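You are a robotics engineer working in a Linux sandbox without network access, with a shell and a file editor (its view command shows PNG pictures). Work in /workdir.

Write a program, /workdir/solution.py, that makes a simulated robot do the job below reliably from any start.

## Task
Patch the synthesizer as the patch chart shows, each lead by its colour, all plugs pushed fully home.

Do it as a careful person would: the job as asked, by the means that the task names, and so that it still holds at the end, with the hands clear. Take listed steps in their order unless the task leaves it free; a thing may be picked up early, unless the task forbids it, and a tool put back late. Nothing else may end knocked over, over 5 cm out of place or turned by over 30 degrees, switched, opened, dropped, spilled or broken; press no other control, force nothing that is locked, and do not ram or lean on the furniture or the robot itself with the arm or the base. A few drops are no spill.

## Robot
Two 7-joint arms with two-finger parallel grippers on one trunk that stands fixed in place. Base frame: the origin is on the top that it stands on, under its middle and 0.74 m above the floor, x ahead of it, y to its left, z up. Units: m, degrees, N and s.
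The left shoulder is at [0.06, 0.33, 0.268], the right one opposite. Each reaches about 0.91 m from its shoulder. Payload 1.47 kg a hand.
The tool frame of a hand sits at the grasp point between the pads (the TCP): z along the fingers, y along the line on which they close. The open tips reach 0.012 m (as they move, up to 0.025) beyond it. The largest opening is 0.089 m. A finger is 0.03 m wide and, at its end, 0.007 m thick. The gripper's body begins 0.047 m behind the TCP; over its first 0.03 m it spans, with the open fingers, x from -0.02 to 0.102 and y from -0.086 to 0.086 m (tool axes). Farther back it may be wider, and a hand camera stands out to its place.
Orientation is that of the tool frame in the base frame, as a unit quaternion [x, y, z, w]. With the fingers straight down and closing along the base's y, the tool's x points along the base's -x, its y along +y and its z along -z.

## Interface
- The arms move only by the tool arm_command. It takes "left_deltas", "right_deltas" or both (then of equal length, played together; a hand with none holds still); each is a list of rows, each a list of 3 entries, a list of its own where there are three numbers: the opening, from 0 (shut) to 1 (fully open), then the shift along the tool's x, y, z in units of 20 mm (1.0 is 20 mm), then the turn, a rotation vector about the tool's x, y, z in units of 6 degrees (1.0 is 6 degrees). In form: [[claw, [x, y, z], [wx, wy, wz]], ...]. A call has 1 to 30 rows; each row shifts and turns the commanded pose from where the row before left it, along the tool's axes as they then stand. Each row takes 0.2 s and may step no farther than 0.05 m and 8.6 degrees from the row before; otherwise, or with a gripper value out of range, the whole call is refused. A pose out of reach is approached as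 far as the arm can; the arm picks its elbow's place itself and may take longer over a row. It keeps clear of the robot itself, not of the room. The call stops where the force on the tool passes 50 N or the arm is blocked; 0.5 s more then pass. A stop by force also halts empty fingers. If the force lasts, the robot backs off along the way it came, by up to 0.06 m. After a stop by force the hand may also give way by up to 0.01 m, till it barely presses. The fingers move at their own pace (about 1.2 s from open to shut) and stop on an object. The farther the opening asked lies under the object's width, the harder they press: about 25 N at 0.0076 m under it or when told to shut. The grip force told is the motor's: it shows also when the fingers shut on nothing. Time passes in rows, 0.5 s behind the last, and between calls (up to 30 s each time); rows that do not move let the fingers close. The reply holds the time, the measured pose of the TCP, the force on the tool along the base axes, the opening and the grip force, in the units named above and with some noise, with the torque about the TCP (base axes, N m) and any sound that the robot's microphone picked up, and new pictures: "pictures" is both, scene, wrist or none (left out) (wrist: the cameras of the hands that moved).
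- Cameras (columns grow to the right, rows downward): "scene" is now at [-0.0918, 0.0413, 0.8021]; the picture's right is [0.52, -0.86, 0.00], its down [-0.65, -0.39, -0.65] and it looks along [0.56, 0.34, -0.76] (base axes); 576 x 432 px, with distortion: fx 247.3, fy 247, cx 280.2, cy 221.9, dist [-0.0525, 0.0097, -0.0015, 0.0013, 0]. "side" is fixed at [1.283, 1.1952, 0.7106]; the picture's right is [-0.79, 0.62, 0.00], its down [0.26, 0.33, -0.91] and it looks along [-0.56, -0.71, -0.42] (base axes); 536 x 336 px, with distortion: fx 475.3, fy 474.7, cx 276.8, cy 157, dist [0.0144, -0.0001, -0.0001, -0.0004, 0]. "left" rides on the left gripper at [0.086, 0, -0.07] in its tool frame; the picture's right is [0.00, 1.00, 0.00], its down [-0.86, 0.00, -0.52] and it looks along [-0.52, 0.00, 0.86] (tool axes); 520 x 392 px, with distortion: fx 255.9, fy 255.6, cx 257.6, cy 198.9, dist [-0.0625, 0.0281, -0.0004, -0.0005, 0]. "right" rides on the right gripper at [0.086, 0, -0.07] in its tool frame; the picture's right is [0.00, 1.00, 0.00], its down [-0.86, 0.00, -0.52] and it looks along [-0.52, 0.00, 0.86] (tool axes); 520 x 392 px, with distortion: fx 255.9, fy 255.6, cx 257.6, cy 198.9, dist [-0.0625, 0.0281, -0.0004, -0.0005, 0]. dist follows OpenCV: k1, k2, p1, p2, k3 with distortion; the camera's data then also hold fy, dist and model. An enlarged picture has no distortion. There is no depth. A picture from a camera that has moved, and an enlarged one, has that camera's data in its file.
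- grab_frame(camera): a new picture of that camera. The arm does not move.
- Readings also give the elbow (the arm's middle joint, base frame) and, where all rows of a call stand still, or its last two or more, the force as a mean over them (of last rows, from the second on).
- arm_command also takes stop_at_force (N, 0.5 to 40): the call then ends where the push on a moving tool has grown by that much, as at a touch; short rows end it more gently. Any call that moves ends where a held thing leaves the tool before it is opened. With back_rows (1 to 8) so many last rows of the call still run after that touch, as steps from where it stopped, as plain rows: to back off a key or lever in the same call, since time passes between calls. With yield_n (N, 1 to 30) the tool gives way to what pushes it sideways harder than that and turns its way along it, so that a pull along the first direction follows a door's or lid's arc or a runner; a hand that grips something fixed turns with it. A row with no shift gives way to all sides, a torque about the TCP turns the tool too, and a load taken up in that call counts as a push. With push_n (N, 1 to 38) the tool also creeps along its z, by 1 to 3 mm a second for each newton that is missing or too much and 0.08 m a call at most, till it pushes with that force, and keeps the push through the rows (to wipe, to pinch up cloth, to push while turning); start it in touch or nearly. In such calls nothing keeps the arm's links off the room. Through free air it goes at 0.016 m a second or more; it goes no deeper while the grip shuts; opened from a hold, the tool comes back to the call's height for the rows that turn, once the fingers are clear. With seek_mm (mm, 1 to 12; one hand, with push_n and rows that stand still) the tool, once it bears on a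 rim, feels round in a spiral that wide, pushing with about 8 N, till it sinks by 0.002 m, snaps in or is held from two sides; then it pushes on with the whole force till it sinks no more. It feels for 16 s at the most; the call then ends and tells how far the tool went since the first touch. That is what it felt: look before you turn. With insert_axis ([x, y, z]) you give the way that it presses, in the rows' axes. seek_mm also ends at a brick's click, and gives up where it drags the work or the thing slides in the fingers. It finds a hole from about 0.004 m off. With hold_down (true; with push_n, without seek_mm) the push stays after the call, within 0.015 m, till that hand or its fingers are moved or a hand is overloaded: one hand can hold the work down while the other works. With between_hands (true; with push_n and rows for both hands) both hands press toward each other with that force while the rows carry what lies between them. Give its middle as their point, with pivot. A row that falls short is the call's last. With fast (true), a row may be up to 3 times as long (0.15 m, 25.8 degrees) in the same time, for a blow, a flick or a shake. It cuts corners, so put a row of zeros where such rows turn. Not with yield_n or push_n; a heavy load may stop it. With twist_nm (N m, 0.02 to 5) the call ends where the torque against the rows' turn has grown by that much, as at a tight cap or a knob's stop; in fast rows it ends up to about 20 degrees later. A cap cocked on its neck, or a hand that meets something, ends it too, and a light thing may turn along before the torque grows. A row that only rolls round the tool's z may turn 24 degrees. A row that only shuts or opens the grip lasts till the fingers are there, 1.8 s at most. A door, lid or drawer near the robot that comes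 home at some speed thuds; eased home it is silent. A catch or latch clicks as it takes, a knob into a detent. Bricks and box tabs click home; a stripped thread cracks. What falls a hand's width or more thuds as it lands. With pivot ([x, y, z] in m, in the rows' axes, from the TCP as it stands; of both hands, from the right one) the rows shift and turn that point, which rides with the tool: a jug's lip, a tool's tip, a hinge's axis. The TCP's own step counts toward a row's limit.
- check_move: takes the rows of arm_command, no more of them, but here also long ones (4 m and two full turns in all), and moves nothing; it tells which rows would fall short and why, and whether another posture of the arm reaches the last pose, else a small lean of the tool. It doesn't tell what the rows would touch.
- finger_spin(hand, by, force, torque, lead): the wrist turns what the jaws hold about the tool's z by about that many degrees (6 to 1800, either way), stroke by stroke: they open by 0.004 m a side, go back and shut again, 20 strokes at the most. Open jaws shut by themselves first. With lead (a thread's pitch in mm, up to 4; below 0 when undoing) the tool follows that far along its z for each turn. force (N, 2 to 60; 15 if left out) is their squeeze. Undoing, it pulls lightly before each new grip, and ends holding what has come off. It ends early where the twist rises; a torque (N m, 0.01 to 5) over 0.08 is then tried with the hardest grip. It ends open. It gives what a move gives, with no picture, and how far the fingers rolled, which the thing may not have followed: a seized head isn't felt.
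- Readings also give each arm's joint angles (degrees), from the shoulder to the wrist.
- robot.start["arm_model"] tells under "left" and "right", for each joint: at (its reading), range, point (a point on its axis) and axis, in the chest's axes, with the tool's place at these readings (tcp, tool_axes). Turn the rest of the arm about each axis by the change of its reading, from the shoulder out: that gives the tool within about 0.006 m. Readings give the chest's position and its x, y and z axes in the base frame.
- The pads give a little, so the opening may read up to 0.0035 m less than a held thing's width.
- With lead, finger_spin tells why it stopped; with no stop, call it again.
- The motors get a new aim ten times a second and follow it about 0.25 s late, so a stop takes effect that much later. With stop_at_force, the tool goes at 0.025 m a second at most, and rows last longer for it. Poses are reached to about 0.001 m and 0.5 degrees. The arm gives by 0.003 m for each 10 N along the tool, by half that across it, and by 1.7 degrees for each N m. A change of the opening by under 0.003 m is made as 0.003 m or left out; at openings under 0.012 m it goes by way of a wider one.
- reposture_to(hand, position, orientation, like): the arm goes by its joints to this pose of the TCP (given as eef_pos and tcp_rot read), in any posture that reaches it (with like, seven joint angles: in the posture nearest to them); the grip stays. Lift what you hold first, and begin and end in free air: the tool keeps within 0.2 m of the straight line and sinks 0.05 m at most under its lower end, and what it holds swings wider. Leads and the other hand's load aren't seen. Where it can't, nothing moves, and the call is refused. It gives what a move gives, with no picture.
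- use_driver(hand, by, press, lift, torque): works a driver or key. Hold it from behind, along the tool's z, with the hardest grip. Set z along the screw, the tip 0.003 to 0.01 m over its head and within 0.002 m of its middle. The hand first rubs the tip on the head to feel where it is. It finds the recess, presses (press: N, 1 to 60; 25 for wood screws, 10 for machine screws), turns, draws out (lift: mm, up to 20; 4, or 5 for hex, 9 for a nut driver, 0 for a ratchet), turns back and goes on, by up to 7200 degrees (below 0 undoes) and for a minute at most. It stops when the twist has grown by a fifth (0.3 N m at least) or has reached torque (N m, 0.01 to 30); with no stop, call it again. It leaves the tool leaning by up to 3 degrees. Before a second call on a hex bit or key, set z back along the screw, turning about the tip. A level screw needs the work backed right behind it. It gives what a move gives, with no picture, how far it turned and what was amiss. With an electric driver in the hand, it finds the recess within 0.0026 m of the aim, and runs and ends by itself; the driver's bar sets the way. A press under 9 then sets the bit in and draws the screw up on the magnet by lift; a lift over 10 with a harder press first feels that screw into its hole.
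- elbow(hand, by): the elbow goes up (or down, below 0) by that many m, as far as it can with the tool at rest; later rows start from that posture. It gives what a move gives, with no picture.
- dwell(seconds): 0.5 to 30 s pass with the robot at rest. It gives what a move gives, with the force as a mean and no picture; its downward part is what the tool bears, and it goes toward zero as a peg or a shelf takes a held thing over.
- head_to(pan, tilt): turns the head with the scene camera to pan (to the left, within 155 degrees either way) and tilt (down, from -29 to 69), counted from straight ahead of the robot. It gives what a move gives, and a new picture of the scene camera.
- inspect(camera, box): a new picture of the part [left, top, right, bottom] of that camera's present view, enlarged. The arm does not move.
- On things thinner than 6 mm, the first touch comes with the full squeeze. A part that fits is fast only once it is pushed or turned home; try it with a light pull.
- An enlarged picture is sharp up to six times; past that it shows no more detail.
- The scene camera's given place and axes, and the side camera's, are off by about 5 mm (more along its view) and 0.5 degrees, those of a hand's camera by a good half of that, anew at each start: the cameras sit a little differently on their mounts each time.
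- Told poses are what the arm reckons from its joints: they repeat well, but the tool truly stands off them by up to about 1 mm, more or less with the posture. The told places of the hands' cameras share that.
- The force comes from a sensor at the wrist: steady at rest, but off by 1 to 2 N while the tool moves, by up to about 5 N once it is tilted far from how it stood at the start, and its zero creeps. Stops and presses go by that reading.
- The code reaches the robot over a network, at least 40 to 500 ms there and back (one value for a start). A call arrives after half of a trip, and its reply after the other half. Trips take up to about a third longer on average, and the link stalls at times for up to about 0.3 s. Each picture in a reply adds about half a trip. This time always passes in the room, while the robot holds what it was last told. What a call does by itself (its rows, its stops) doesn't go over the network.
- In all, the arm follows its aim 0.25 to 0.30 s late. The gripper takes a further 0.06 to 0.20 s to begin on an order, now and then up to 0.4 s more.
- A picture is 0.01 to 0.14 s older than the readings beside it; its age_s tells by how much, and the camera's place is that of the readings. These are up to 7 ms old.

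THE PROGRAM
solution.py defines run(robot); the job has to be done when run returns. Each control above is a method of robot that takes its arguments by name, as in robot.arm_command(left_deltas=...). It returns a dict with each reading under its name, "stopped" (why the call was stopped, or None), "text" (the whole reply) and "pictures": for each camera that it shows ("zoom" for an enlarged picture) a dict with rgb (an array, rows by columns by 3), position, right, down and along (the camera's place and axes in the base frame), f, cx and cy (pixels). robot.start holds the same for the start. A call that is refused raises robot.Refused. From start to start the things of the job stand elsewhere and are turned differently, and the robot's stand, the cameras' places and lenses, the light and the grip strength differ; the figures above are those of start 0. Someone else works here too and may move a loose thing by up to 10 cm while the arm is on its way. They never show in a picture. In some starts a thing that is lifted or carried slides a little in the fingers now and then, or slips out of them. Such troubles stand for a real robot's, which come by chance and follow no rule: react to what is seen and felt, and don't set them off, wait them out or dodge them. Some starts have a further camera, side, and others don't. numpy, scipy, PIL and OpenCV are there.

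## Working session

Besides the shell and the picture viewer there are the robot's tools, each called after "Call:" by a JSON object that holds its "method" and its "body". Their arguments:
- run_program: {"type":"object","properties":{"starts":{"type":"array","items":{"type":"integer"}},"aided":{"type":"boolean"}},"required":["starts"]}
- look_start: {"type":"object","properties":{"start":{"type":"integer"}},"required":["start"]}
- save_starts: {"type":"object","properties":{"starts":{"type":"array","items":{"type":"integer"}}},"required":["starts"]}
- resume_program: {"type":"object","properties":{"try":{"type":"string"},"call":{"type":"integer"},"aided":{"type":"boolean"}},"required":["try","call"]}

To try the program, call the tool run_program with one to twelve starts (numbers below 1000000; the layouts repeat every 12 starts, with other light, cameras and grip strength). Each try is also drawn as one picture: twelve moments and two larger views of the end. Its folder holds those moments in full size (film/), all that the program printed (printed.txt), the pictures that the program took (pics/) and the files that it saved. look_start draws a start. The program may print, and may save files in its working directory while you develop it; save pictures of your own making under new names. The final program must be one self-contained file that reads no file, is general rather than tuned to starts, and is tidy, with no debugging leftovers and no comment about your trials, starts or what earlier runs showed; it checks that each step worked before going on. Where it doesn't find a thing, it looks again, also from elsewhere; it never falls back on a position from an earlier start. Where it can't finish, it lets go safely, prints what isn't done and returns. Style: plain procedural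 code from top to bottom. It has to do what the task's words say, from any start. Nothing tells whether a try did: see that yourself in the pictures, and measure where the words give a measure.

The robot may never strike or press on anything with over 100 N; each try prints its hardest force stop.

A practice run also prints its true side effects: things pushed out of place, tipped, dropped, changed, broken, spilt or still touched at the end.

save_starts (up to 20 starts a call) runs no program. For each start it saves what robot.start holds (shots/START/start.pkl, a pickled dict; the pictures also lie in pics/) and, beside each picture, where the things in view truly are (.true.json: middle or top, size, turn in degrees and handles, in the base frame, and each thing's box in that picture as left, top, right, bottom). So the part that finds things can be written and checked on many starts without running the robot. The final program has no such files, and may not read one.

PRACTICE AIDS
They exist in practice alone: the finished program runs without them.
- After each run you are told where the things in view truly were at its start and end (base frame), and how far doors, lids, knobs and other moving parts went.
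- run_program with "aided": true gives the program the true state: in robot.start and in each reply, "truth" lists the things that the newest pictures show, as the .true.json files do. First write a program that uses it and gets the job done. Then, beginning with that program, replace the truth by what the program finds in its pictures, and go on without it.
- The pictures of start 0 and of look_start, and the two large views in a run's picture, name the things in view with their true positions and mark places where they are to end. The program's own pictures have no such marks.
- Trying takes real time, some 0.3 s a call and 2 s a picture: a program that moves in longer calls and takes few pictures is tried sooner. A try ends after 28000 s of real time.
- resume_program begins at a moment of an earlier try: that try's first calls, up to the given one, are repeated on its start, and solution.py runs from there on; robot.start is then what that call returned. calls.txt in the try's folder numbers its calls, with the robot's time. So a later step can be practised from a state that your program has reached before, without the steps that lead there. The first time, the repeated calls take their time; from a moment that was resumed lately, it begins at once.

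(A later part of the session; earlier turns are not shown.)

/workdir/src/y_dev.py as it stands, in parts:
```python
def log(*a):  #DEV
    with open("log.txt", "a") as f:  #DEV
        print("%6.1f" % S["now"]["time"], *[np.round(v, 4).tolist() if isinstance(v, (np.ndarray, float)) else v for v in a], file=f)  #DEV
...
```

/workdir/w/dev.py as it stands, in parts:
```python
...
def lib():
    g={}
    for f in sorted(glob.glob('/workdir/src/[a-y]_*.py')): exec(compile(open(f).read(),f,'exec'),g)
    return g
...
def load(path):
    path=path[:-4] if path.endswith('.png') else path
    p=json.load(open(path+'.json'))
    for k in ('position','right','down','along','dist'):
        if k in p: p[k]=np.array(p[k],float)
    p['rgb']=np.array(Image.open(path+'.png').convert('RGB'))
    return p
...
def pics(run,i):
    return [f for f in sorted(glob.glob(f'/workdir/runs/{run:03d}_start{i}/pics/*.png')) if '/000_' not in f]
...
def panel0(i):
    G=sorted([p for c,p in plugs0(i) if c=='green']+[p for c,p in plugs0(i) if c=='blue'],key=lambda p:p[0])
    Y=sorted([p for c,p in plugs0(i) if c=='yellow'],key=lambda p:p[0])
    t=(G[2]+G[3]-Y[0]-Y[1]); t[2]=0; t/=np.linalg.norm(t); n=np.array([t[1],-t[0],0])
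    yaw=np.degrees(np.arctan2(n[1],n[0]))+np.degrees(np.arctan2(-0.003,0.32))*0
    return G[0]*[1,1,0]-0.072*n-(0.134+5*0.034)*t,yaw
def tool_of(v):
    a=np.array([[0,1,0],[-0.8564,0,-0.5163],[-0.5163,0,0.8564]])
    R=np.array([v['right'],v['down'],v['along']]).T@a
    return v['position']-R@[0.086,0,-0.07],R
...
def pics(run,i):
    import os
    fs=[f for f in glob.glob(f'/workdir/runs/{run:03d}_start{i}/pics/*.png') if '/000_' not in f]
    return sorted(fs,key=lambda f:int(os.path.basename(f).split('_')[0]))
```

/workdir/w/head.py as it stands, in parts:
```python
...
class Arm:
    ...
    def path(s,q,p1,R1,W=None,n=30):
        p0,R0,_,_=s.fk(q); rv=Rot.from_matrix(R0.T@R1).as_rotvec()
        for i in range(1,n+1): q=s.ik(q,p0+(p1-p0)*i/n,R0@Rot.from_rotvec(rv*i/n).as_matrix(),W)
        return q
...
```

Call:
{"method": "run_program", "body": {"starts": [3600,31465,6026,7239,8452,9665,10878,12091,20412,14517,15730,16943], "aided": true}}

```text
start 3600: the program ran to its end; ended at 55 s after 41 calls; force stops 0; side effects: none; picture: runs/036_start3600/film.png
truly, at the start (base frame, m): red patch lead middle [0.441, 0.655, 0.003]; red patch plug middle [0.497, 0.558, 0.007], turned -8.0 degrees; red patch plug middle [0.464, 0.545, 0.007], turned -150.0 degrees; yellow patch lead middle [0.617, -0.027, 0.015]; yellow patch plug middle [0.638, -0.137, 0.019], turned -7.0 degrees; yellow patch plug middle [0.602, -0.138, 0.019], turned -167.0 degrees; blue patch lead middle [0.612, 0.293, 0.015]; blue patch plug middle [0.632, 0.183, 0.019], turned -14.0 degrees; blue patch plug middle [0.596, 0.182, 0.019], turned -145.0 degrees; green patch lead middle [0.536, 0.292, 0.015]; green patch plug middle [0.557, 0.181, 0.019],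 turned -13.0 degrees; green patch plug middle [0.521, 0.18, 0.019], turned -160.0 degrees; orange patch lead middle [0.2, 0.58, 0.003]; orange patch plug middle [0.239, 0.475, 0.007], turned 2.0 degrees; purple patch lead middle [0.542, -0.028, 0.015]; purple patch plug middle [0.563, -0.139, 0.019], turned -7.0 degrees
truly, at the end (base frame, m): red patch lead middle [0.441, 0.655, 0.003]; red patch plug middle [0.497, 0.558, 0.007], turned -8.0 degrees; red patch plug middle [0.464, 0.545, 0.007], turned -150.0 degrees; yellow patch lead middle [0.617, -0.027, 0.015]; yellow patch plug middle [0.638, -0.137, 0.019], turned -7.0 degrees; yellow patch plug middle [0.602, -0.138, 0.019], turned -167.0 degrees; blue patch lead middle [0.612, 0.293, 0.015]; blue patch plug middle [0.632, 0.183, 0.019], turned -14.0 degrees; blue patch plug middle [0.596, 0.182, 0.019], turned -145.0 degrees; green patch lead middle [0.536, 0.292, 0.015]; green patch plug middle [0.557, 0.181, 0.019], turned -13.0 degrees; green patch plug middle [0.521, 0.18, 0.019], turned -160.0 degrees; orange patch lead middle [0.2, 0.58, 0.003]; orange patch plug middle [0.239, 0.475, 0.007], turned 2.0 degrees; orange patch plug middle [0.204, 0.468, 0.007], turned -157.0 degrees; purple patch lead middle [0.542, -0.028, 0.015]
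Not done: no red plug is in jack 1; no red plug is in jack 3; no orange plug is in jack 7; no orange plug is in jack 11; no yellow plug is in jack 2; no yellow plug is in jack 9; no green plug is in jack 6; no green plug is in jack 8; no blue plug is in jack 4; no blue plug is in jack 5; no purple plug is in jack 10; no purple plug is in jack 12.

start 31465: the program ran to its end; ended at 53 s after 40 calls; force stops 0; side effects: none; picture: runs/036_start31465/film.png
truly, at the start (base frame, m): red patch lead middle [0.369, 0.52, 0.003]; red patch plug middle [0.444, 0.437, 0.007], turned 4.0 degrees; red patch plug middle [0.414, 0.417, 0.007], turned -138.0 degrees; yellow patch lead middle [0.613, -0.108, 0.015]; yellow patch plug middle [0.64, -0.217, 0.019], turned -4.0 degrees; yellow patch plug middle [0.604, -0.22, 0.019], turned -164.0 degrees; blue patch lead middle [0.588, 0.212, 0.015]; blue patch plug middle [0.615, 0.102, 0.019], turned -11.0 degrees; blue patch plug middle [0.579, 0.099, 0.019], turned -142.0 degrees; green patch lead middle [0.513, 0.206, 0.015]; green patch plug middle [0.54, 0.096, 0.019], turned -9.0 degrees; green patch plug middle [0.504, 0.093, 0.019], turned -157.0 degrees; orange patch lead middle [0.188, 0.472, 0.003]; orange patch plug middle [0.236, 0.371, 0.007], turned 8.0 degrees; orange patch plug middle [0.202, 0.361, 0.007], turned -152.0 degrees; purple patch lead middle [0.538, -0.114, 0.015]
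truly, at the end (base frame, m): red patch lead middle [0.369, 0.52, 0.003]; red patch plug middle [0.444, 0.437, 0.007], turned 4.0 degrees; red patch plug middle [0.414, 0.417, 0.007], turned -138.0 degrees; yellow patch lead middle [0.613, -0.108, 0.015]; yellow patch plug middle [0.64, -0.217, 0.019], turned -4.0 degrees; yellow patch plug middle [0.604, -0.22, 0.019], turned -164.0 degrees; blue patch lead middle [0.588, 0.212, 0.015]; blue patch plug middle [0.615, 0.102, 0.019], turned -11.0 degrees; blue patch plug middle [0.579, 0.099, 0.019], turned -142.0 degrees; green patch lead middle [0.513, 0.206, 0.015]; green patch plug middle [0.54, 0.096, 0.019], turned -9.0 degrees; green patch plug middle [0.504, 0.093, 0.019], turned -157.0 degrees; orange patch lead middle [0.188, 0.472, 0.003]; orange patch plug middle [0.236, 0.371, 0.007], turned 8.0 degrees; orange patch plug middle [0.202, 0.361, 0.007], turned -152.0 degrees; purple patch lead middle [0.538, -0.114, 0.015]
Not done: no red plug is in jack 1; no red plug is in jack 3; no orange plug is in jack 7; no orange plug is in jack 11; no yellow plug is in jack 2; no yellow plug is in jack 9; no green plug is in jack 6; no green plug is in jack 8; no blue plug is in jack 4; no blue plug is in jack 5; no purple plug is in jack 10; no purple plug is in jack 12.

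start 6026: the program ran to its end; ended at 63 s after 41 calls; force stops 0; side effects: none; picture: runs/036_start6026/film.png
truly, at the start (base frame, m): red patch lead middle [0.396, 0.498, 0.003]; red patch plug middle [0.449, 0.399, 0.007], turned -10.0 degrees; red patch plug middle [0.415, 0.387, 0.007], turned -153.0 degrees; yellow patch lead middle [0.61, -0.153, 0.015]; yellow patch plug middle [0.625, -0.264, 0.019], turned -10.0 degrees; yellow patch plug middle [0.589, -0.263, 0.019], turned -170.0 degrees; blue patch lead middle [0.62, 0.168, 0.015]; blue patch plug middle [0.635, 0.056, 0.019], turned -17.0 degrees; blue patch plug middle [0.599, 0.057, 0.019], turned -148.0 degrees; green patch lead middle [0.545, 0.17, 0.015]; green patch plug middle [0.56, 0.058, 0.019], turned -16.0 degrees; green patch plug middle [0.524, 0.059, 0.019], turned -163.0 degrees; orange patch lead middle [0.23, 0.513, 0.003]; orange patch plug middle [0.23, 0.401, 0.007], turned -18.0 degrees; orange patch plug middle [0.195, 0.407, 0.007], turned -177.0 degrees; purple patch lead middle [0.535, -0.15, 0.015]
truly, at the end (base frame, m): red patch lead middle [0.396, 0.498, 0.003]; red patch plug middle [0.449, 0.399, 0.007], turned -10.0 degrees; red patch plug middle [0.415, 0.387, 0.007], turned -153.0 degrees; yellow patch lead middle [0.61, -0.153, 0.015]; yellow patch plug middle [0.625, -0.264, 0.019], turned -10.0 degrees; yellow patch plug middle [0.589, -0.263, 0.019], turned -170.0 degrees; blue patch lead middle [0.62, 0.168, 0.015]; blue patch plug middle [0.635, 0.056, 0.019], turned -17.0 degrees; blue patch plug middle [0.599, 0.057, 0.019], turned -148.0 degrees; green patch lead middle [0.545, 0.17, 0.015]; green patch plug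 middle [0.56, 0.058, 0.019], turned -16.0 degrees; green patch plug middle [0.524, 0.059, 0.019], turned -163.0 degrees; orange patch lead middle [0.23, 0.513, 0.003]; orange patch plug middle [0.23, 0.401, 0.007], turned -18.0 degrees; orange patch plug middle [0.195, 0.407, 0.007], turned -177.0 degrees; purple patch lead middle [0.535, -0.15, 0.015]
Not done: no red plug is in jack 1; no red plug is in jack 3; no orange plug is in jack 7; no orange plug is in jack 11; no yellow plug is in jack 2; no yellow plug is in jack 9; no green plug is in jack 6; no green plug is in jack 8; no blue plug is in jack 4; no blue plug is in jack 5; no purple plug is in jack 10; no purple plug is in jack 12.

start 7239: the program ran to its end; ended at 50 s after 41 calls; force stops 0; side effects: none; picture: runs/036_start7239/film.png
truly, at the start (base frame, m): red patch lead middle [0.433, 0.657, 0.003]; red patch plug middle [0.475, 0.553, 0.007], turned -16.0 degrees; red patch plug middle [0.44, 0.545, 0.007], turned -158.0 degrees; yellow patch lead middle [0.612, -0.03, 0.015]; yellow patch plug middle [0.624, -0.142, 0.019], turned -11.0 degrees; yellow patch plug middle [0.588, -0.14, 0.019], turned -172.0 degrees; blue patch lead middle [0.63, 0.29, 0.015]; blue patch plug middle [0.642, 0.178, 0.019], turned -18.0 degrees; blue patch plug middle [0.606, 0.18, 0.019], turned -150.0 degrees; green patch lead middle [0.555, 0.294, 0.015]; green patch plug middle [0.567, 0.182, 0.019], turned -17.0 degrees; green patch plug middle [0.531, 0.184, 0.019], turned -164.0 degrees; orange patch lead middle [0.222, 0.636, 0.003]; orange patch plug middle [0.276, 0.538, 0.007], turned 11.0 degrees; orange patch plug middle [0.242, 0.526, 0.007], turned -148.0 degrees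; purple patch lead middle [0.537, -0.026, 0.015]
truly, at the end (base frame, m): red patch lead middle [0.433, 0.657, 0.003]; red patch plug middle [0.475, 0.553, 0.007], turned -16.0 degrees; red patch plug middle [0.44, 0.545, 0.007], turned -158.0 degrees; yellow patch lead middle [0.612, -0.03, 0.015]; yellow patch plug middle [0.624, -0.142, 0.019], turned -11.0 degrees; yellow patch plug middle [0.588, -0.14, 0.019], turned -172.0 degrees; blue patch lead middle [0.63, 0.29, 0.015]; blue patch plug middle [0.642, 0.178, 0.019], turned -18.0 degrees; blue patch plug middle [0.606, 0.18, 0.019], turned -150.0 degrees; green patch lead middle [0.555, 0.294, 0.015]; green patch plug middle [0.567, 0.182, 0.019], turned -17.0 degrees; green patch plug middle [0.531, 0.184, 0.019], turned -164.0 degrees; orange patch lead middle [0.222, 0.636, 0.003]; orange patch plug middle [0.276, 0.538, 0.007], turned 11.0 degrees; orange patch plug middle [0.242, 0.526, 0.007], turned -148.0 degrees; purple patch lead middle [0.537, -0.026, 0.015]
Not done: no red plug is in jack 1; no red plug is in jack 3; no orange plug is in jack 7; no orange plug is in jack 11; no yellow plug is in jack 2; no yellow plug is in jack 9; no green plug is in jack 6; no green plug is in jack 8; no blue plug is in jack 4; no blue plug is in jack 5; no purple plug is in jack 10; no purple plug is in jack 12.

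start 8452: the program ran to its end; ended at 48 s after 37 calls; force stops 0; side effects: none; picture: runs/036_start8452/film.png
truly, at the start (base frame, m): red patch lead middle [0.525, 0.478, 0.003]; red patch plug middle [0.49, 0.372, 0.007], turned -56.0 degrees; red patch plug middle [0.458, 0.388, 0.007], turned 161.0 degrees; yellow patch lead middle [0.614, -0.194, 0.015]; yellow patch plug middle [0.637, -0.304, 0.019], turned -6.0 degrees; yellow patch plug middle [0.601, -0.306, 0.019], turned -166.0 degrees; blue patch lead middle [0.601, 0.126, 0.015]; blue patch plug middle [0.624, 0.016, 0.019], turned -13.0 degrees; blue patch plug middle [0.588, 0.014, 0.019], turned -144.0 degrees; green patch lead middle [0.526, 0.123, 0.015]; green patch plug middle [0.549, 0.012, 0.019], turned -12.0 degrees; green patch plug middle [0.513, 0.011, 0.019], turned -159.0 degrees; orange patch lead middle [0.371, 0.464, 0.003]; orange patch plug middle [0.341, 0.356, 0.007], turned -34.0 degrees; orange patch plug middle [0.308, 0.371, 0.007], turned 167.0 degrees; purple patch lead middle [0.539, -0.197, 0.015]
truly, at the end (base frame, m): red patch lead middle [0.525, 0.478, 0.003]; red patch plug middle [0.49, 0.372, 0.007], turned -56.0 degrees; red patch plug middle [0.458, 0.388, 0.007], turned 161.0 degrees; yellow patch lead middle [0.614, -0.194, 0.015]; yellow patch plug middle [0.637, -0.304, 0.019], turned -6.0 degrees; yellow patch plug middle [0.601, -0.306, 0.019], turned -166.0 degrees; blue patch lead middle [0.601, 0.126, 0.015]; blue patch plug middle [0.624, 0.016, 0.019], turned -13.0 degrees; blue patch plug middle [0.588, 0.014, 0.019], turned -144.0 degrees; green patch lead middle [0.526, 0.123, 0.015]; green patch plug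 middle [0.549, 0.012, 0.019], turned -12.0 degrees; green patch plug middle [0.513, 0.011, 0.019], turned -159.0 degrees; orange patch lead middle [0.371, 0.464, 0.003]; orange patch plug middle [0.341, 0.356, 0.007], turned -34.0 degrees; orange patch plug middle [0.308, 0.371, 0.007], turned 167.0 degrees; purple patch lead middle [0.539, -0.197, 0.015]
Not done: no red plug is in jack 1; no red plug is in jack 3; no orange plug is in jack 7; no orange plug is in jack 11; no yellow plug is in jack 2; no yellow plug is in jack 9; no green plug is in jack 6; no green plug is in jack 8; no blue plug is in jack 4; no blue plug is in jack 5; no purple plug is in jack 10; no purple plug is in jack 12.

start 9665: the program ran to its end; ended at 72 s after 41 calls; force stops 0; side effects: none; picture: runs/036_start9665/film.png
truly, at the start (base frame, m): red patch lead middle [0.466, 0.69, 0.003]; red patch plug middle [0.475, 0.578, 0.007], turned -24.0 degrees; red patch plug middle [0.439, 0.581, 0.007], turned -177.0 degrees; yellow patch lead middle [0.595, -0.026, 0.015]; yellow patch plug middle [0.611, -0.137, 0.019], turned -9.0 degrees; yellow patch plug middle [0.575, -0.136, 0.019], turned -170.0 degrees; blue patch lead middle [0.602, 0.295, 0.015]; blue patch plug middle [0.618, 0.183, 0.019], turned -17.0 degrees; blue patch plug middle [0.582, 0.184, 0.019], turned -148.0 degrees; green patch lead middle [0.527, 0.296, 0.015]; green patch plug middle [0.543, 0.185, 0.019], turned -15.0 degrees; green patch plug middle [0.507, 0.186, 0.019], turned -162.0 degrees; orange patch lead middle [0.218, 0.63, 0.003]; orange patch plug middle [0.271, 0.531, 0.007], turned 10.0 degrees; purple patch lead middle [0.52, -0.024, 0.015]; purple patch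 plug middle [0.536, -0.135, 0.019], turned -9.0 degrees
truly, at the end (base frame, m): red patch lead middle [0.466, 0.69, 0.003]; red patch plug middle [0.475, 0.578, 0.007], turned -24.0 degrees; red patch plug middle [0.439, 0.581, 0.007], turned -177.0 degrees; yellow patch lead middle [0.595, -0.026, 0.015]; yellow patch plug middle [0.611, -0.137, 0.019], turned -9.0 degrees; yellow patch plug middle [0.575, -0.136, 0.019], turned -170.0 degrees; blue patch lead middle [0.602, 0.295, 0.015]; blue patch plug middle [0.618, 0.183, 0.019], turned -17.0 degrees; blue patch plug middle [0.582, 0.184, 0.019], turned -148.0 degrees; green patch lead middle [0.527, 0.296, 0.015]; green patch plug middle [0.543, 0.185, 0.019], turned -15.0 degrees; green patch plug middle [0.507, 0.186, 0.019], turned -162.0 degrees; orange patch lead middle [0.218, 0.63, 0.003]; orange patch plug middle [0.271, 0.531, 0.007], turned 10.0 degrees; orange patch plug middle [0.237, 0.519, 0.007], turned -149.0 degrees; purple patch lead middle [0.52, -0.024, 0.015]
Not done: no red plug is in jack 1; no red plug is in jack 3; no orange plug is in jack 7; no orange plug is in jack 11; no yellow plug is in jack 2; no yellow plug is in jack 9; no green plug is in jack 6; no green plug is in jack 8; no blue plug is in jack 4; no blue plug is in jack 5; no purple plug is in jack 10; no purple plug is in jack 12.

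start 10878: the program ran to its end; ended at 66 s after 41 calls; force stops 0; side effects: none; picture: runs/036_start10878/film.png
truly, at the start (base frame, m): red patch lead middle [0.468, 0.65, 0.003]; red patch plug middle [0.501, 0.542, 0.007], turned -21.0 degrees; red patch plug middle [0.465, 0.537, 0.007], turned -164.0 degrees; yellow patch lead middle [0.602, -0.012, 0.015]; yellow patch plug middle [0.621, -0.123, 0.019], turned -8.0 degrees; yellow patch plug middle [0.585, -0.123, 0.019], turned -168.0 degrees; blue patch lead middle [0.599, 0.308, 0.015]; blue patch plug middle [0.618, 0.197, 0.019], turned -15.0 degrees; blue patch plug middle [0.582, 0.197, 0.019], turned -146.0 degrees; green patch lead middle [0.524, 0.307, 0.015]; green patch plug middle [0.543, 0.196, 0.019], turned -13.0 degrees; green patch plug middle [0.508, 0.196, 0.019], turned -161.0 degrees; orange patch lead middle [0.268, 0.627, 0.003]; orange patch plug middle [0.293, 0.517, 0.007], turned -5.0 degrees; orange patch plug middle [0.258, 0.515, 0.007], turned -164.0 degrees; purple patch lead middle [0.527, -0.013, 0.015]
truly, at the end (base frame, m): red patch lead middle [0.468, 0.65, 0.003]; red patch plug middle [0.501, 0.542, 0.007], turned -21.0 degrees; red patch plug middle [0.465, 0.537, 0.007], turned -164.0 degrees; yellow patch lead middle [0.602, -0.012, 0.015]; yellow patch plug middle [0.621, -0.123, 0.019], turned -8.0 degrees; yellow patch plug middle [0.585, -0.123, 0.019], turned -168.0 degrees; blue patch lead middle [0.599, 0.308, 0.015]; blue patch plug middle [0.618, 0.197, 0.019], turned -15.0 degrees; blue patch plug middle [0.582, 0.197, 0.019], turned -146.0 degrees; green patch lead middle [0.524, 0.307, 0.015]; green patch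 plug middle [0.543, 0.196, 0.019], turned -13.0 degrees; green patch plug middle [0.508, 0.196, 0.019], turned -161.0 degrees; orange patch lead middle [0.268, 0.627, 0.003]; orange patch plug middle [0.293, 0.517, 0.007], turned -5.0 degrees; orange patch plug middle [0.258, 0.515, 0.007], turned -164.0 degrees; purple patch lead middle [0.527, -0.013, 0.015]
Not done: no red plug is in jack 1; no red plug is in jack 3; no orange plug is in jack 7; no orange plug is in jack 11; no yellow plug is in jack 2; no yellow plug is in jack 9; no green plug is in jack 6; no green plug is in jack 8; no blue plug is in jack 4; no blue plug is in jack 5; no purple plug is in jack 10; no purple plug is in jack 12.

start 12091: the program ran to its end; ended at 45 s after 37 calls; force stops 0; side effects: none; picture: runs/036_start12091/film.png
truly, at the start (base frame, m): red patch lead middle [0.416, 0.591, 0.005]; red patch plug middle [0.433, 0.479, 0.007], turned -180.0 degrees; red patch plug middle [0.399, 0.481, 0.007], turned 177.0 degrees; yellow patch lead middle [0.609, -0.14, 0.015]; yellow patch plug middle [0.627, -0.251, 0.019], turned -8.0 degrees; yellow patch plug middle [0.591, -0.251, 0.019], turned -169.0 degrees; blue patch lead middle [0.611, 0.18, 0.015]; blue patch plug middle [0.628, 0.069, 0.019], turned -16.0 degrees; blue patch plug middle [0.592, 0.069, 0.019], turned -147.0 degrees; green patch lead middle [0.536, 0.18, 0.015]; green patch plug middle [0.553, 0.069, 0.019], turned -14.0 degrees; green patch plug middle [0.517, 0.069, 0.019], turned -161.0 degrees; orange patch lead middle [0.37, 0.51, 0.003]; orange patch plug middle [0.349, 0.401, 0.007], turned -32.0 degrees; orange patch plug middle [0.314, 0.412, 0.007], turned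 -61.0 degrees; purple patch lead middle [0.534, -0.14, 0.015]
truly, at the end (base frame, m): red patch lead middle [0.416, 0.591, 0.005]; red patch plug middle [0.433, 0.479, 0.007], turned -180.0 degrees; red patch plug middle [0.399, 0.481, 0.007], turned 177.0 degrees; yellow patch lead middle [0.609, -0.14, 0.015]; yellow patch plug middle [0.627, -0.251, 0.019], turned -8.0 degrees; yellow patch plug middle [0.591, -0.251, 0.019], turned -169.0 degrees; blue patch lead middle [0.611, 0.18, 0.015]; blue patch plug middle [0.628, 0.069, 0.019], turned -16.0 degrees; blue patch plug middle [0.592, 0.069, 0.019], turned -147.0 degrees; green patch lead middle [0.536, 0.18, 0.015]; green patch plug middle [0.553, 0.069, 0.019], turned -14.0 degrees; green patch plug middle [0.517, 0.069, 0.019], turned -161.0 degrees; orange patch lead middle [0.37, 0.51, 0.003]; orange patch plug middle [0.349, 0.401, 0.007], turned -32.0 degrees; orange patch plug middle [0.314, 0.412, 0.007], turned -61.0 degrees; purple patch lead middle [0.534, -0.14, 0.015]
Not done: no red plug is in jack 1; no red plug is in jack 3; no orange plug is in jack 7; no orange plug is in jack 11; no yellow plug is in jack 2; no yellow plug is in jack 9; no green plug is in jack 6; no green plug is in jack 8; no blue plug is in jack 4; no blue plug is in jack 5; no purple plug is in jack 10; no purple plug is in jack 12.

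start 20412: the program ran to its end; ended at 51 s after 37 calls; force stops 0; side effects: none; picture: runs/036_start20412/film.png
truly, at the start (base frame, m): red patch lead middle [0.441, 0.655, 0.003]; red patch plug middle [0.497, 0.558, 0.007], turned -8.0 degrees; red patch plug middle [0.464, 0.545, 0.007], turned -150.0 degrees; yellow patch lead middle [0.617, -0.027, 0.015]; yellow patch plug middle [0.638, -0.137, 0.019], turned -7.0 degrees; yellow patch plug middle [0.602, -0.138, 0.019], turned -167.0 degrees; blue patch lead middle [0.612, 0.293, 0.015]; blue patch plug middle [0.632, 0.183, 0.019], turned -14.0 degrees; blue patch plug middle [0.596, 0.182, 0.019], turned -145.0 degrees; green patch lead middle [0.536, 0.292, 0.015]; green patch plug middle [0.557, 0.181, 0.019], turned -13.0 degrees; green patch plug middle [0.521, 0.18, 0.019], turned -160.0 degrees; orange patch lead middle [0.2, 0.58, 0.003]; orange patch plug middle [0.239, 0.475, 0.007], turned 2.0 degrees; orange patch plug middle [0.204, 0.468, 0.007], turned -157.0 degrees; purple patch lead middle [0.542, -0.028, 0.015]
truly, at the end (base frame, m): red patch lead middle [0.441, 0.655, 0.003]; red patch plug middle [0.497, 0.558, 0.007], turned -8.0 degrees; red patch plug middle [0.464, 0.545, 0.007], turned -150.0 degrees; yellow patch lead middle [0.617, -0.027, 0.015]; yellow patch plug middle [0.638, -0.137, 0.019], turned -7.0 degrees; yellow patch plug middle [0.602, -0.138, 0.019], turned -167.0 degrees; blue patch lead middle [0.612, 0.293, 0.015]; blue patch plug middle [0.632, 0.183, 0.019], turned -14.0 degrees; blue patch plug middle [0.596, 0.182, 0.019], turned -145.0 degrees; green patch lead middle [0.536, 0.292, 0.015]; green patch plug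 middle [0.557, 0.181, 0.019], turned -13.0 degrees; green patch plug middle [0.521, 0.18, 0.019], turned -160.0 degrees; orange patch lead middle [0.2, 0.58, 0.003]; orange patch plug middle [0.239, 0.475, 0.007], turned 2.0 degrees; orange patch plug middle [0.204, 0.468, 0.007], turned -157.0 degrees; purple patch lead middle [0.542, -0.028, 0.015]
Not done: no red plug is in jack 1; no red plug is in jack 3; no orange plug is in jack 7; no orange plug is in jack 11; no yellow plug is in jack 2; no yellow plug is in jack 9; no green plug is in jack 6; no green plug is in jack 8; no blue plug is in jack 4; no blue plug is in jack 5; no purple plug is in jack 10; no purple plug is in jack 12.

start 14517: the program ran to its end; ended at 45 s after 36 calls; force stops 0; side effects: none; picture: runs/036_start14517/film.png
truly, at the start (base frame, m): red patch lead middle [0.483, 0.685, 0.003]; red patch plug middle [0.49, 0.574, 0.007], turned -34.0 degrees; red patch plug middle [0.454, 0.577, 0.007], turned -177.0 degrees; yellow patch lead middle [0.617, -0.014, 0.015]; yellow patch plug middle [0.631, -0.126, 0.019], turned -10.0 degrees; yellow patch plug middle [0.595, -0.124, 0.019], turned -171.0 degrees; blue patch lead middle [0.63, 0.306, 0.015]; blue patch plug middle [0.644, 0.194, 0.019], turned -18.0 degrees; blue patch plug middle [0.608, 0.195, 0.019], turned -149.0 degrees; green patch lead middle [0.555, 0.309, 0.015]; green patch plug middle [0.569, 0.197, 0.019], turned -16.0 degrees; green patch plug middle [0.533, 0.198, 0.019], turned -163.0 degrees; orange patch lead middle [0.25, 0.605, 0.003]; orange patch plug middle [0.261, 0.493, 0.007], turned -12.0 degrees; orange patch plug middle [0.225, 0.495, 0.007], turned -171.0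 degrees; purple patch lead middle [0.542, -0.011, 0.015]
truly, at the end (base frame, m): red patch lead middle [0.483, 0.685, 0.003]; red patch plug middle [0.49, 0.574, 0.007], turned -34.0 degrees; red patch plug middle [0.454, 0.577, 0.007], turned -177.0 degrees; yellow patch lead middle [0.617, -0.014, 0.015]; yellow patch plug middle [0.631, -0.126, 0.019], turned -10.0 degrees; yellow patch plug middle [0.595, -0.124, 0.019], turned -171.0 degrees; blue patch lead middle [0.63, 0.306, 0.015]; blue patch plug middle [0.644, 0.194, 0.019], turned -18.0 degrees; blue patch plug middle [0.608, 0.195, 0.019], turned -149.0 degrees; green patch lead middle [0.555, 0.309, 0.015]; green patch plug middle [0.569, 0.197, 0.019], turned -16.0 degrees; green patch plug middle [0.533, 0.198, 0.019], turned -163.0 degrees; orange patch lead middle [0.25, 0.605, 0.003]; orange patch plug middle [0.261, 0.493, 0.007], turned -12.0 degrees; orange patch plug middle [0.225, 0.495, 0.007], turned -171.0 degrees; purple patch lead middle [0.542, -0.011, 0.015]
Not done: no red plug is in jack 1; no red plug is in jack 3; no orange plug is in jack 7; no orange plug is in jack 11; no yellow plug is in jack 2; no yellow plug is in jack 9; no green plug is in jack 6; no green plug is in jack 8; no blue plug is in jack 4; no blue plug is in jack 5; no purple plug is in jack 10; no purple plug is in jack 12.

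start 15730: the program ran to its end; ended at 52 s after 41 calls; force stops 0; side effects: none; picture: runs/036_start15730/film.png
truly, at the start (base frame, m): red patch lead middle [0.423, 0.474, 0.003]; red patch plug middle [0.462, 0.369, 0.007], turned -18.0 degrees; red patch plug middle [0.427, 0.362, 0.007], turned -160.0 degrees; yellow patch lead middle [0.621, -0.2, 0.015]; yellow patch plug middle [0.637, -0.311, 0.019], turned -10.0 degrees; yellow patch plug middle [0.601, -0.31, 0.019], turned -170.0 degrees; blue patch lead middle [0.63, 0.121, 0.015]; blue patch plug middle [0.645, 0.009, 0.019], turned -17.0 degrees; blue patch plug middle [0.609, 0.01, 0.019], turned -148.0 degrees; green patch lead middle [0.555, 0.122, 0.015]; green patch plug middle [0.57, 0.011, 0.019], turned -15.0 degrees; green patch plug middle [0.534, 0.012, 0.019], turned -163.0 degrees; orange patch lead middle [0.308, 0.387, 0.003]; orange patch plug middle [0.3, 0.275, 0.007], turned -22.0 degrees; orange patch plug middle [0.265, 0.284, 0.007], turned 179.0 degrees; purple patch lead middle [0.546, -0.198, 0.015]
truly, at the end (base frame, m): red patch lead middle [0.423, 0.474, 0.003]; red patch plug middle [0.462, 0.369, 0.007], turned -18.0 degrees; red patch plug middle [0.427, 0.362, 0.007], turned -160.0 degrees; yellow patch lead middle [0.621, -0.2, 0.015]; yellow patch plug middle [0.637, -0.311, 0.019], turned -10.0 degrees; yellow patch plug middle [0.601, -0.31, 0.019], turned -170.0 degrees; blue patch lead middle [0.63, 0.121, 0.015]; blue patch plug middle [0.645, 0.009, 0.019], turned -17.0 degrees; blue patch plug middle [0.609, 0.01, 0.019], turned -148.0 degrees; green patch lead middle [0.555, 0.122, 0.015]; green patch plug middle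 [0.57, 0.011, 0.019], turned -15.0 degrees; green patch plug middle [0.534, 0.012, 0.019], turned -163.0 degrees; orange patch lead middle [0.308, 0.387, 0.003]; orange patch plug middle [0.3, 0.275, 0.007], turned -22.0 degrees; orange patch plug middle [0.265, 0.284, 0.007], turned 179.0 degrees; purple patch lead middle [0.546, -0.198, 0.015]
Not done: no red plug is in jack 1; no red plug is in jack 3; no orange plug is in jack 7; no orange plug is in jack 11; no yellow plug is in jack 2; no yellow plug is in jack 9; no green plug is in jack 6; no green plug is in jack 8; no blue plug is in jack 4; no blue plug is in jack 5; no purple plug is in jack 10; no purple plug is in jack 12.

start 16943: the program ran to its end; ended at 49 s after 36 calls; force stops 0; side effects: none; picture: runs/036_start16943/film.png
truly, at the start (base frame, m): red patch lead middle [0.451, 0.545, 0.003]; red patch plug middle [0.467, 0.434, 0.007], turned -29.0 degrees; red patch plug middle [0.431, 0.435, 0.007], turned -172.0 degrees; yellow patch lead middle [0.612, -0.136, 0.015]; yellow patch plug middle [0.63, -0.247, 0.019], turned -8.0 degrees; yellow patch plug middle [0.594, -0.247, 0.019], turned -169.0 degrees; blue patch lead middle [0.613, 0.184, 0.015]; blue patch plug middle [0.631, 0.073, 0.019], turned -15.0 degrees; blue patch plug middle [0.595, 0.073, 0.019], turned -146.0 degrees; green patch lead middle [0.538, 0.184, 0.015]; green patch plug middle [0.556, 0.073, 0.019], turned -14.0 degrees; green patch plug middle [0.52, 0.073, 0.019], turned -161.0 degrees; orange patch lead middle [0.204, 0.523, 0.003]; orange patch plug middle [0.272, 0.433, 0.007], turned 19.0 degrees; orange patch plug middle [0.241, 0.416, 0.007], turned -140.0 degrees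; purple patch lead middle [0.537, -0.136, 0.015]
truly, at the end (base frame, m): red patch lead middle [0.451, 0.545, 0.003]; red patch plug middle [0.467, 0.434, 0.007], turned -29.0 degrees; red patch plug middle [0.431, 0.435, 0.007], turned -172.0 degrees; yellow patch lead middle [0.612, -0.136, 0.015]; yellow patch plug middle [0.63, -0.247, 0.019], turned -8.0 degrees; yellow patch plug middle [0.594, -0.247, 0.019], turned -169.0 degrees; blue patch lead middle [0.613, 0.184, 0.015]; blue patch plug middle [0.631, 0.073, 0.019], turned -15.0 degrees; blue patch plug middle [0.595, 0.073, 0.019], turned -146.0 degrees; green patch lead middle [0.538, 0.184, 0.015]; green patch plug middle [0.556, 0.073, 0.019], turned -14.0 degrees; green patch plug middle [0.52, 0.073, 0.019], turned -161.0 degrees; orange patch lead middle [0.204, 0.523, 0.003]; orange patch plug middle [0.272, 0.433, 0.007], turned 19.0 degrees; orange patch plug middle [0.241, 0.416, 0.007], turned -140.0 degrees; purple patch lead middle [0.537, -0.136, 0.015]
Not done: no red plug is in jack 1; no red plug is in jack 3; no orange plug is in jack 7; no orange plug is in jack 11; no yellow plug is in jack 2; no yellow plug is in jack 9; no green plug is in jack 6; no green plug is in jack 8; no blue plug is in jack 4; no blue plug is in jack 5; no purple plug is in jack 10; no purple plug is in jack 12.
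```

```bash
cd /workdir && cat > w/t62.py <<'E'
import sys,re; sys.path.insert(0,'w')
from dev import *
for d in sorted(glob.glob('runs/%03d_start*'%int(sys.argv[1]))):
    st=int(d.split('start')[1]); L=open(d+'/log.txt').read().split('\n')
    t=panel0(st)
    print(st,st%12,[l[7:] for l in L if 'INJECT' in l])
    for l in L:
        if 'ENDS' in l or 'SETBACK' in l or 'SYNTH' in l: print('   ',l[7:])
        if 'RESULT' in l:
            v=[float(x) for x in re.findall(r'-?\d+\.\d+',l[7:])]; print('    err mm',np.round((np.array(v[:2])-t[0][:2])*1e3,1),round(v[3]-t[1],2),'scene off',v[4:])
    print('    plugs',[l.split()[2]+str(l.count('(')) for l in L if ' loose ' in l])
E
python3 w/t62.py 36
```

```text
10878 6 ['INJECT [0.0023, 0.0197, 0.0]']
    ENDS [[1, 2, 3, 4, 5, 6, 7, 10, 13]]
    ENDS [[1, 2, 3, 4, 5, 6, 7, 10, 13], [0, 1, 4, 7, 8, 9, 10, 11, 12, 13]]
    err mm [ 0.3 -2.3] 0.34 scene off [-0.0007, 0.0059, -0.0037]
    plugs ['red2', 'orange2', 'yellow2', 'green2', 'blue2', 'purple2']
12091 7 ['INJECT [0.005, -0.0141, 0.0]']
    ENDS [[0, 1, 2, 3, 4, 5, 6, 9, 11, 12, 13]]
    err mm [-0.9  0.9] 0.03 scene off [-0.004, 0.0002, -0.0001]
    plugs ['red2', 'orange2', 'yellow2', 'green2', 'blue2', 'purple2']
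14517 9 ['INJECT [0.0026, -0.0163, 0.0]']
    ENDS [[0, 1, 2, 3, 4, 5, 6, 9, 12, 13]]
    err mm [-0. -1.] -0.2 scene off [0.0019, 0.0013, -0.0008]
    plugs ['red2', 'orange2', 'yellow2', 'green2', 'blue2', 'purple2']
15730 10 ['INJECT [-0.006, 0.0168, 0.0]']
    ENDS [[0, 1, 2, 3, 4, 5, 6, 7, 9, 11, 12]]
    ENDS [[1, 2, 3, 4, 5, 6, 7, 8, 10, 12, 13], [0, 1, 2, 4, 7, 8, 9, 10, 11, 12]]
    err mm [0.6 0. ] -0.21 scene off [0.002, 0.0016, -0.001]
    plugs ['red2', 'orange2', 'yellow2', 'green2', 'blue2', 'purple2']
16943 11 ['INJECT [-0.0041, -0.021, 0.0]']
    ENDS [[0, 1, 2, 3, 4, 5, 6, 8, 9, 11, 12, 13]]
    err mm [ 2.5 -0.7] 0.55 scene off [-0.0035, 0.0042, -0.0026]
    plugs ['red2', 'orange2', 'yellow2', 'green2', 'blue2', 'purple2']
20412 0 ['INJECT [0.001, -0.0257, 0.0]']
    ENDS [[0, 1, 2, 3, 4, 5, 6, 8, 9, 11, 12, 13]]
    err mm [-0.1  0.4] -0.01 scene off [0.0003, 0.0128, -0.008]
    plugs ['red2', 'orange2', 'yellow2', 'green2', 'blue2', 'purple2']
31465 1 ['INJECT [0.0045, 0.0156, 0.0]']
    ENDS [[1, 2, 3, 4, 5, 6, 7, 9, 10, 12, 13]]
    ENDS [[1, 2, 3, 4, 5, 6, 7, 9, 10, 12, 13], [0, 1, 3, 4, 6, 7, 8, 9, 10, 11, 12]]
    err mm [-1.  -0.9] -0.08 scene off [-0.0164, 0.0003, -0.0002]
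    plugs ['red2', 'orange2', 'yellow2', 'green2', 'blue2', 'purple2']
3600 0 ['INJECT [-0.0041, 0.0214, 0.0]']
    ENDS [[1, 2, 3, 4, 5, 6, 7, 9, 10, 12]]
    ENDS [[2, 3, 4, 5, 6, 7, 8, 10, 11, 13], [0, 1, 2, 4, 5, 6, 7, 8, 9, 10, 11, 12]]
    err mm [ 2.1 -0.1] 0.55 scene off [0.0001, -0.008, 0.005]
    plugs ['red2', 'orange2', 'yellow2', 'green2', 'blue2', 'purple2']
6026 2 ['INJECT [0.0062, 0.0198, 0.0]']
    ENDS [[0, 1, 2, 3, 4, 5, 6, 9, 12]]
    ENDS [[1, 2, 3, 4, 5, 6, 7, 10, 13], [0, 1, 4, 5, 7, 8, 9, 10, 11, 12, 13]]
    err mm [0.6 0.2] 0.0 scene off [0.0012, 0.0058, -0.0036]
    plugs ['red2', 'orange2', 'yellow2', 'green2', 'blue2', 'purple2']
7239 3 ['INJECT [-0.0061, 0.0236, 0.0]']
    ENDS [[0, 1, 2, 3, 4, 5, 6, 7, 9, 10, 11, 12]]
    ENDS [[1, 2, 3, 4, 5, 6, 7, 8, 10, 11, 12, 13], [0, 1, 2, 4, 5, 6, 7, 8, 9, 10, 11, 12]]
    err mm [ 0.2 -0.8] 0.05 scene off [-0.0002, -0.0023, 0.0014]
    plugs ['red2', 'orange2', 'yellow2', 'green2', 'blue2', 'purple2']
8452 4 ['INJECT [0.0089, -0.0145, 0.0]']
    ENDS [[0, 1, 2, 3, 4, 5, 6, 9, 12, 13]]
    err mm [ 0.7 -0.8] 0.0 scene off [0.0024, 0.0035, -0.0022]
    plugs ['red2', 'orange2', 'yellow2', 'green2', 'blue2', 'purple2']
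9665 5 ['INJECT [-0.0048, 0.022, 0.0]']
    ENDS [[1, 2, 3, 4, 5, 6, 7, 9, 10, 12]]
    ENDS [[2, 3, 4, 5, 6, 7, 8, 10, 11, 13], [0, 1, 2, 4, 5, 7, 8, 9, 10, 11, 12, 13]]
    err mm [-0.4 -2.2] -0.07 scene off [0.0105, -0.0008, 0.0005]
    plugs ['red2', 'orange1', 'yellow2', 'green2', 'blue2', 'purple2']
```

```bash
cd /workdir && cat > w/t63.py <<'E'
import sys,os,re; sys.path.insert(0,'w')
from dev import *
g=lib(); g['log']=lambda *a: None
S=g['S']; S['home']={}
res=[]
for run in (27,35):
  for d in sorted(glob.glob('runs/%03d_start*'%run)):
    st=int(d.split('start')[1]); P=pics(run,st); S['panel']=panel0(st)
    k=[f.split('_')[-1][:-4] for f in P]
    for i in range(14,len(P)-1):
        if k[i] in('left','right') and k[i-1]==k[i] and k[i+1] in('zoom','scene'):
            j=json.load(open(P[i][:-4]+'.json'))
            if j['position'][2]>0.16: continue
            v=load(P[i]); p,R=tool_of(v); a=g['from_panel'](p); jack=round(a[0]/0.034)
            cell=0.0003; nut=g['nut_picture'](cell); steps=np.arange(-50,51)*cell
            places=g['grid'](g['on_panel'](jack*0.034,0.,0.048),g['level'](S['panel'][1]+90),g['UP'],steps,steps)
            m=cv2.matchTemplate(g['sample'](v,g['grey'](v),places),nut,cv2.TM_CCOEFF_NORMED).max()
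            res.append((m,run,st,i,jack,round(a[1]*1e3,1),round(a[2]*1e3,1)))
res.sort(); print(len(res)); print(np.percentile([r[0] for r in res],[1,5,10,25,50,75]))
for r in res[:12]: print(r)
E
python3 w/t63.py; sed -n '/^def jack_pose/,/^def jack_posture/p' src/i_plan.py
```

```text
284
[0.3862 0.8215 0.8538 0.8868 0.913  0.9261]
(np.float32(0.22969824), 27, 16943, 169, 6, np.float64(44.5), np.float64(68.0))
(np.float32(0.34183004), 27, 16943, 201, 2, np.float64(24.1), np.float64(69.3))
(np.float32(0.38512218), 27, 16943, 234, 0, np.float64(13.4), np.float64(67.6))
(np.float32(0.38641304), 27, 16943, 218, 2, np.float64(22.5), np.float64(67.4))
(np.float32(0.43816027), 27, 16943, 153, 1, np.float64(15.7), np.float64(68.4))
(np.float32(0.68428695), 35, 75677, 99, 11, np.float64(63.7), np.float64(68.0))
(np.float32(0.6993011), 35, 130942, 19, 5, np.float64(64.0), np.float64(66.5))
(np.float32(0.7341698), 35, 75677, 176, 10, np.float64(65.0), np.float64(68.3))
(np.float32(0.75068307), 35, 130942, 67, 4, np.float64(66.9), np.float64(66.9))
(np.float32(0.7550597), 35, 130942, 51, 3, np.float64(65.2), np.float64(66.8))
(np.float32(0.79968137), 35, 20412, 51, 3, np.float64(67.2), np.float64(67.3))
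(np.float32(0.80995834), 35, 108836, 99, 11, np.float64(64.2), np.float64(68.1))
def jack_pose(jack, roll, out):
    """The tool's pose that sets a plug's tip some way out from a jack."""
    return level_pose(on_panel(jack * PITCH, out, JACK_HEIGHT), S["panel"][1], roll)


def brace_postures(hand, jack, beside=None):
    """Poses behind the case, the most nearly behind a jack first, each with the posture above it."""
    for tilt in (-35.0, -22.0, -50.0):
        R = tool_down(S["panel"][1] - 90.0 * SIDE[hand], tilt)
        for aside in (0.0, 0.03, -0.03, 0.06, -0.06, 0.1):
            along = np.clip(jack * PITCH + aside * SIDE[hand], 0.0, (JACKS - 1) * PITCH)
            p = on_panel(along + 0.02 * SIDE[hand], -CASE_DEPTH - 0.025, BRACE_HEIGHT)
            joints = best_posture(hand, p + 0.1 * UP, R, (p, R), beside=beside)
            if joints is not None:
                yield p, R, joints


def jack_posture(hand, jack):
```

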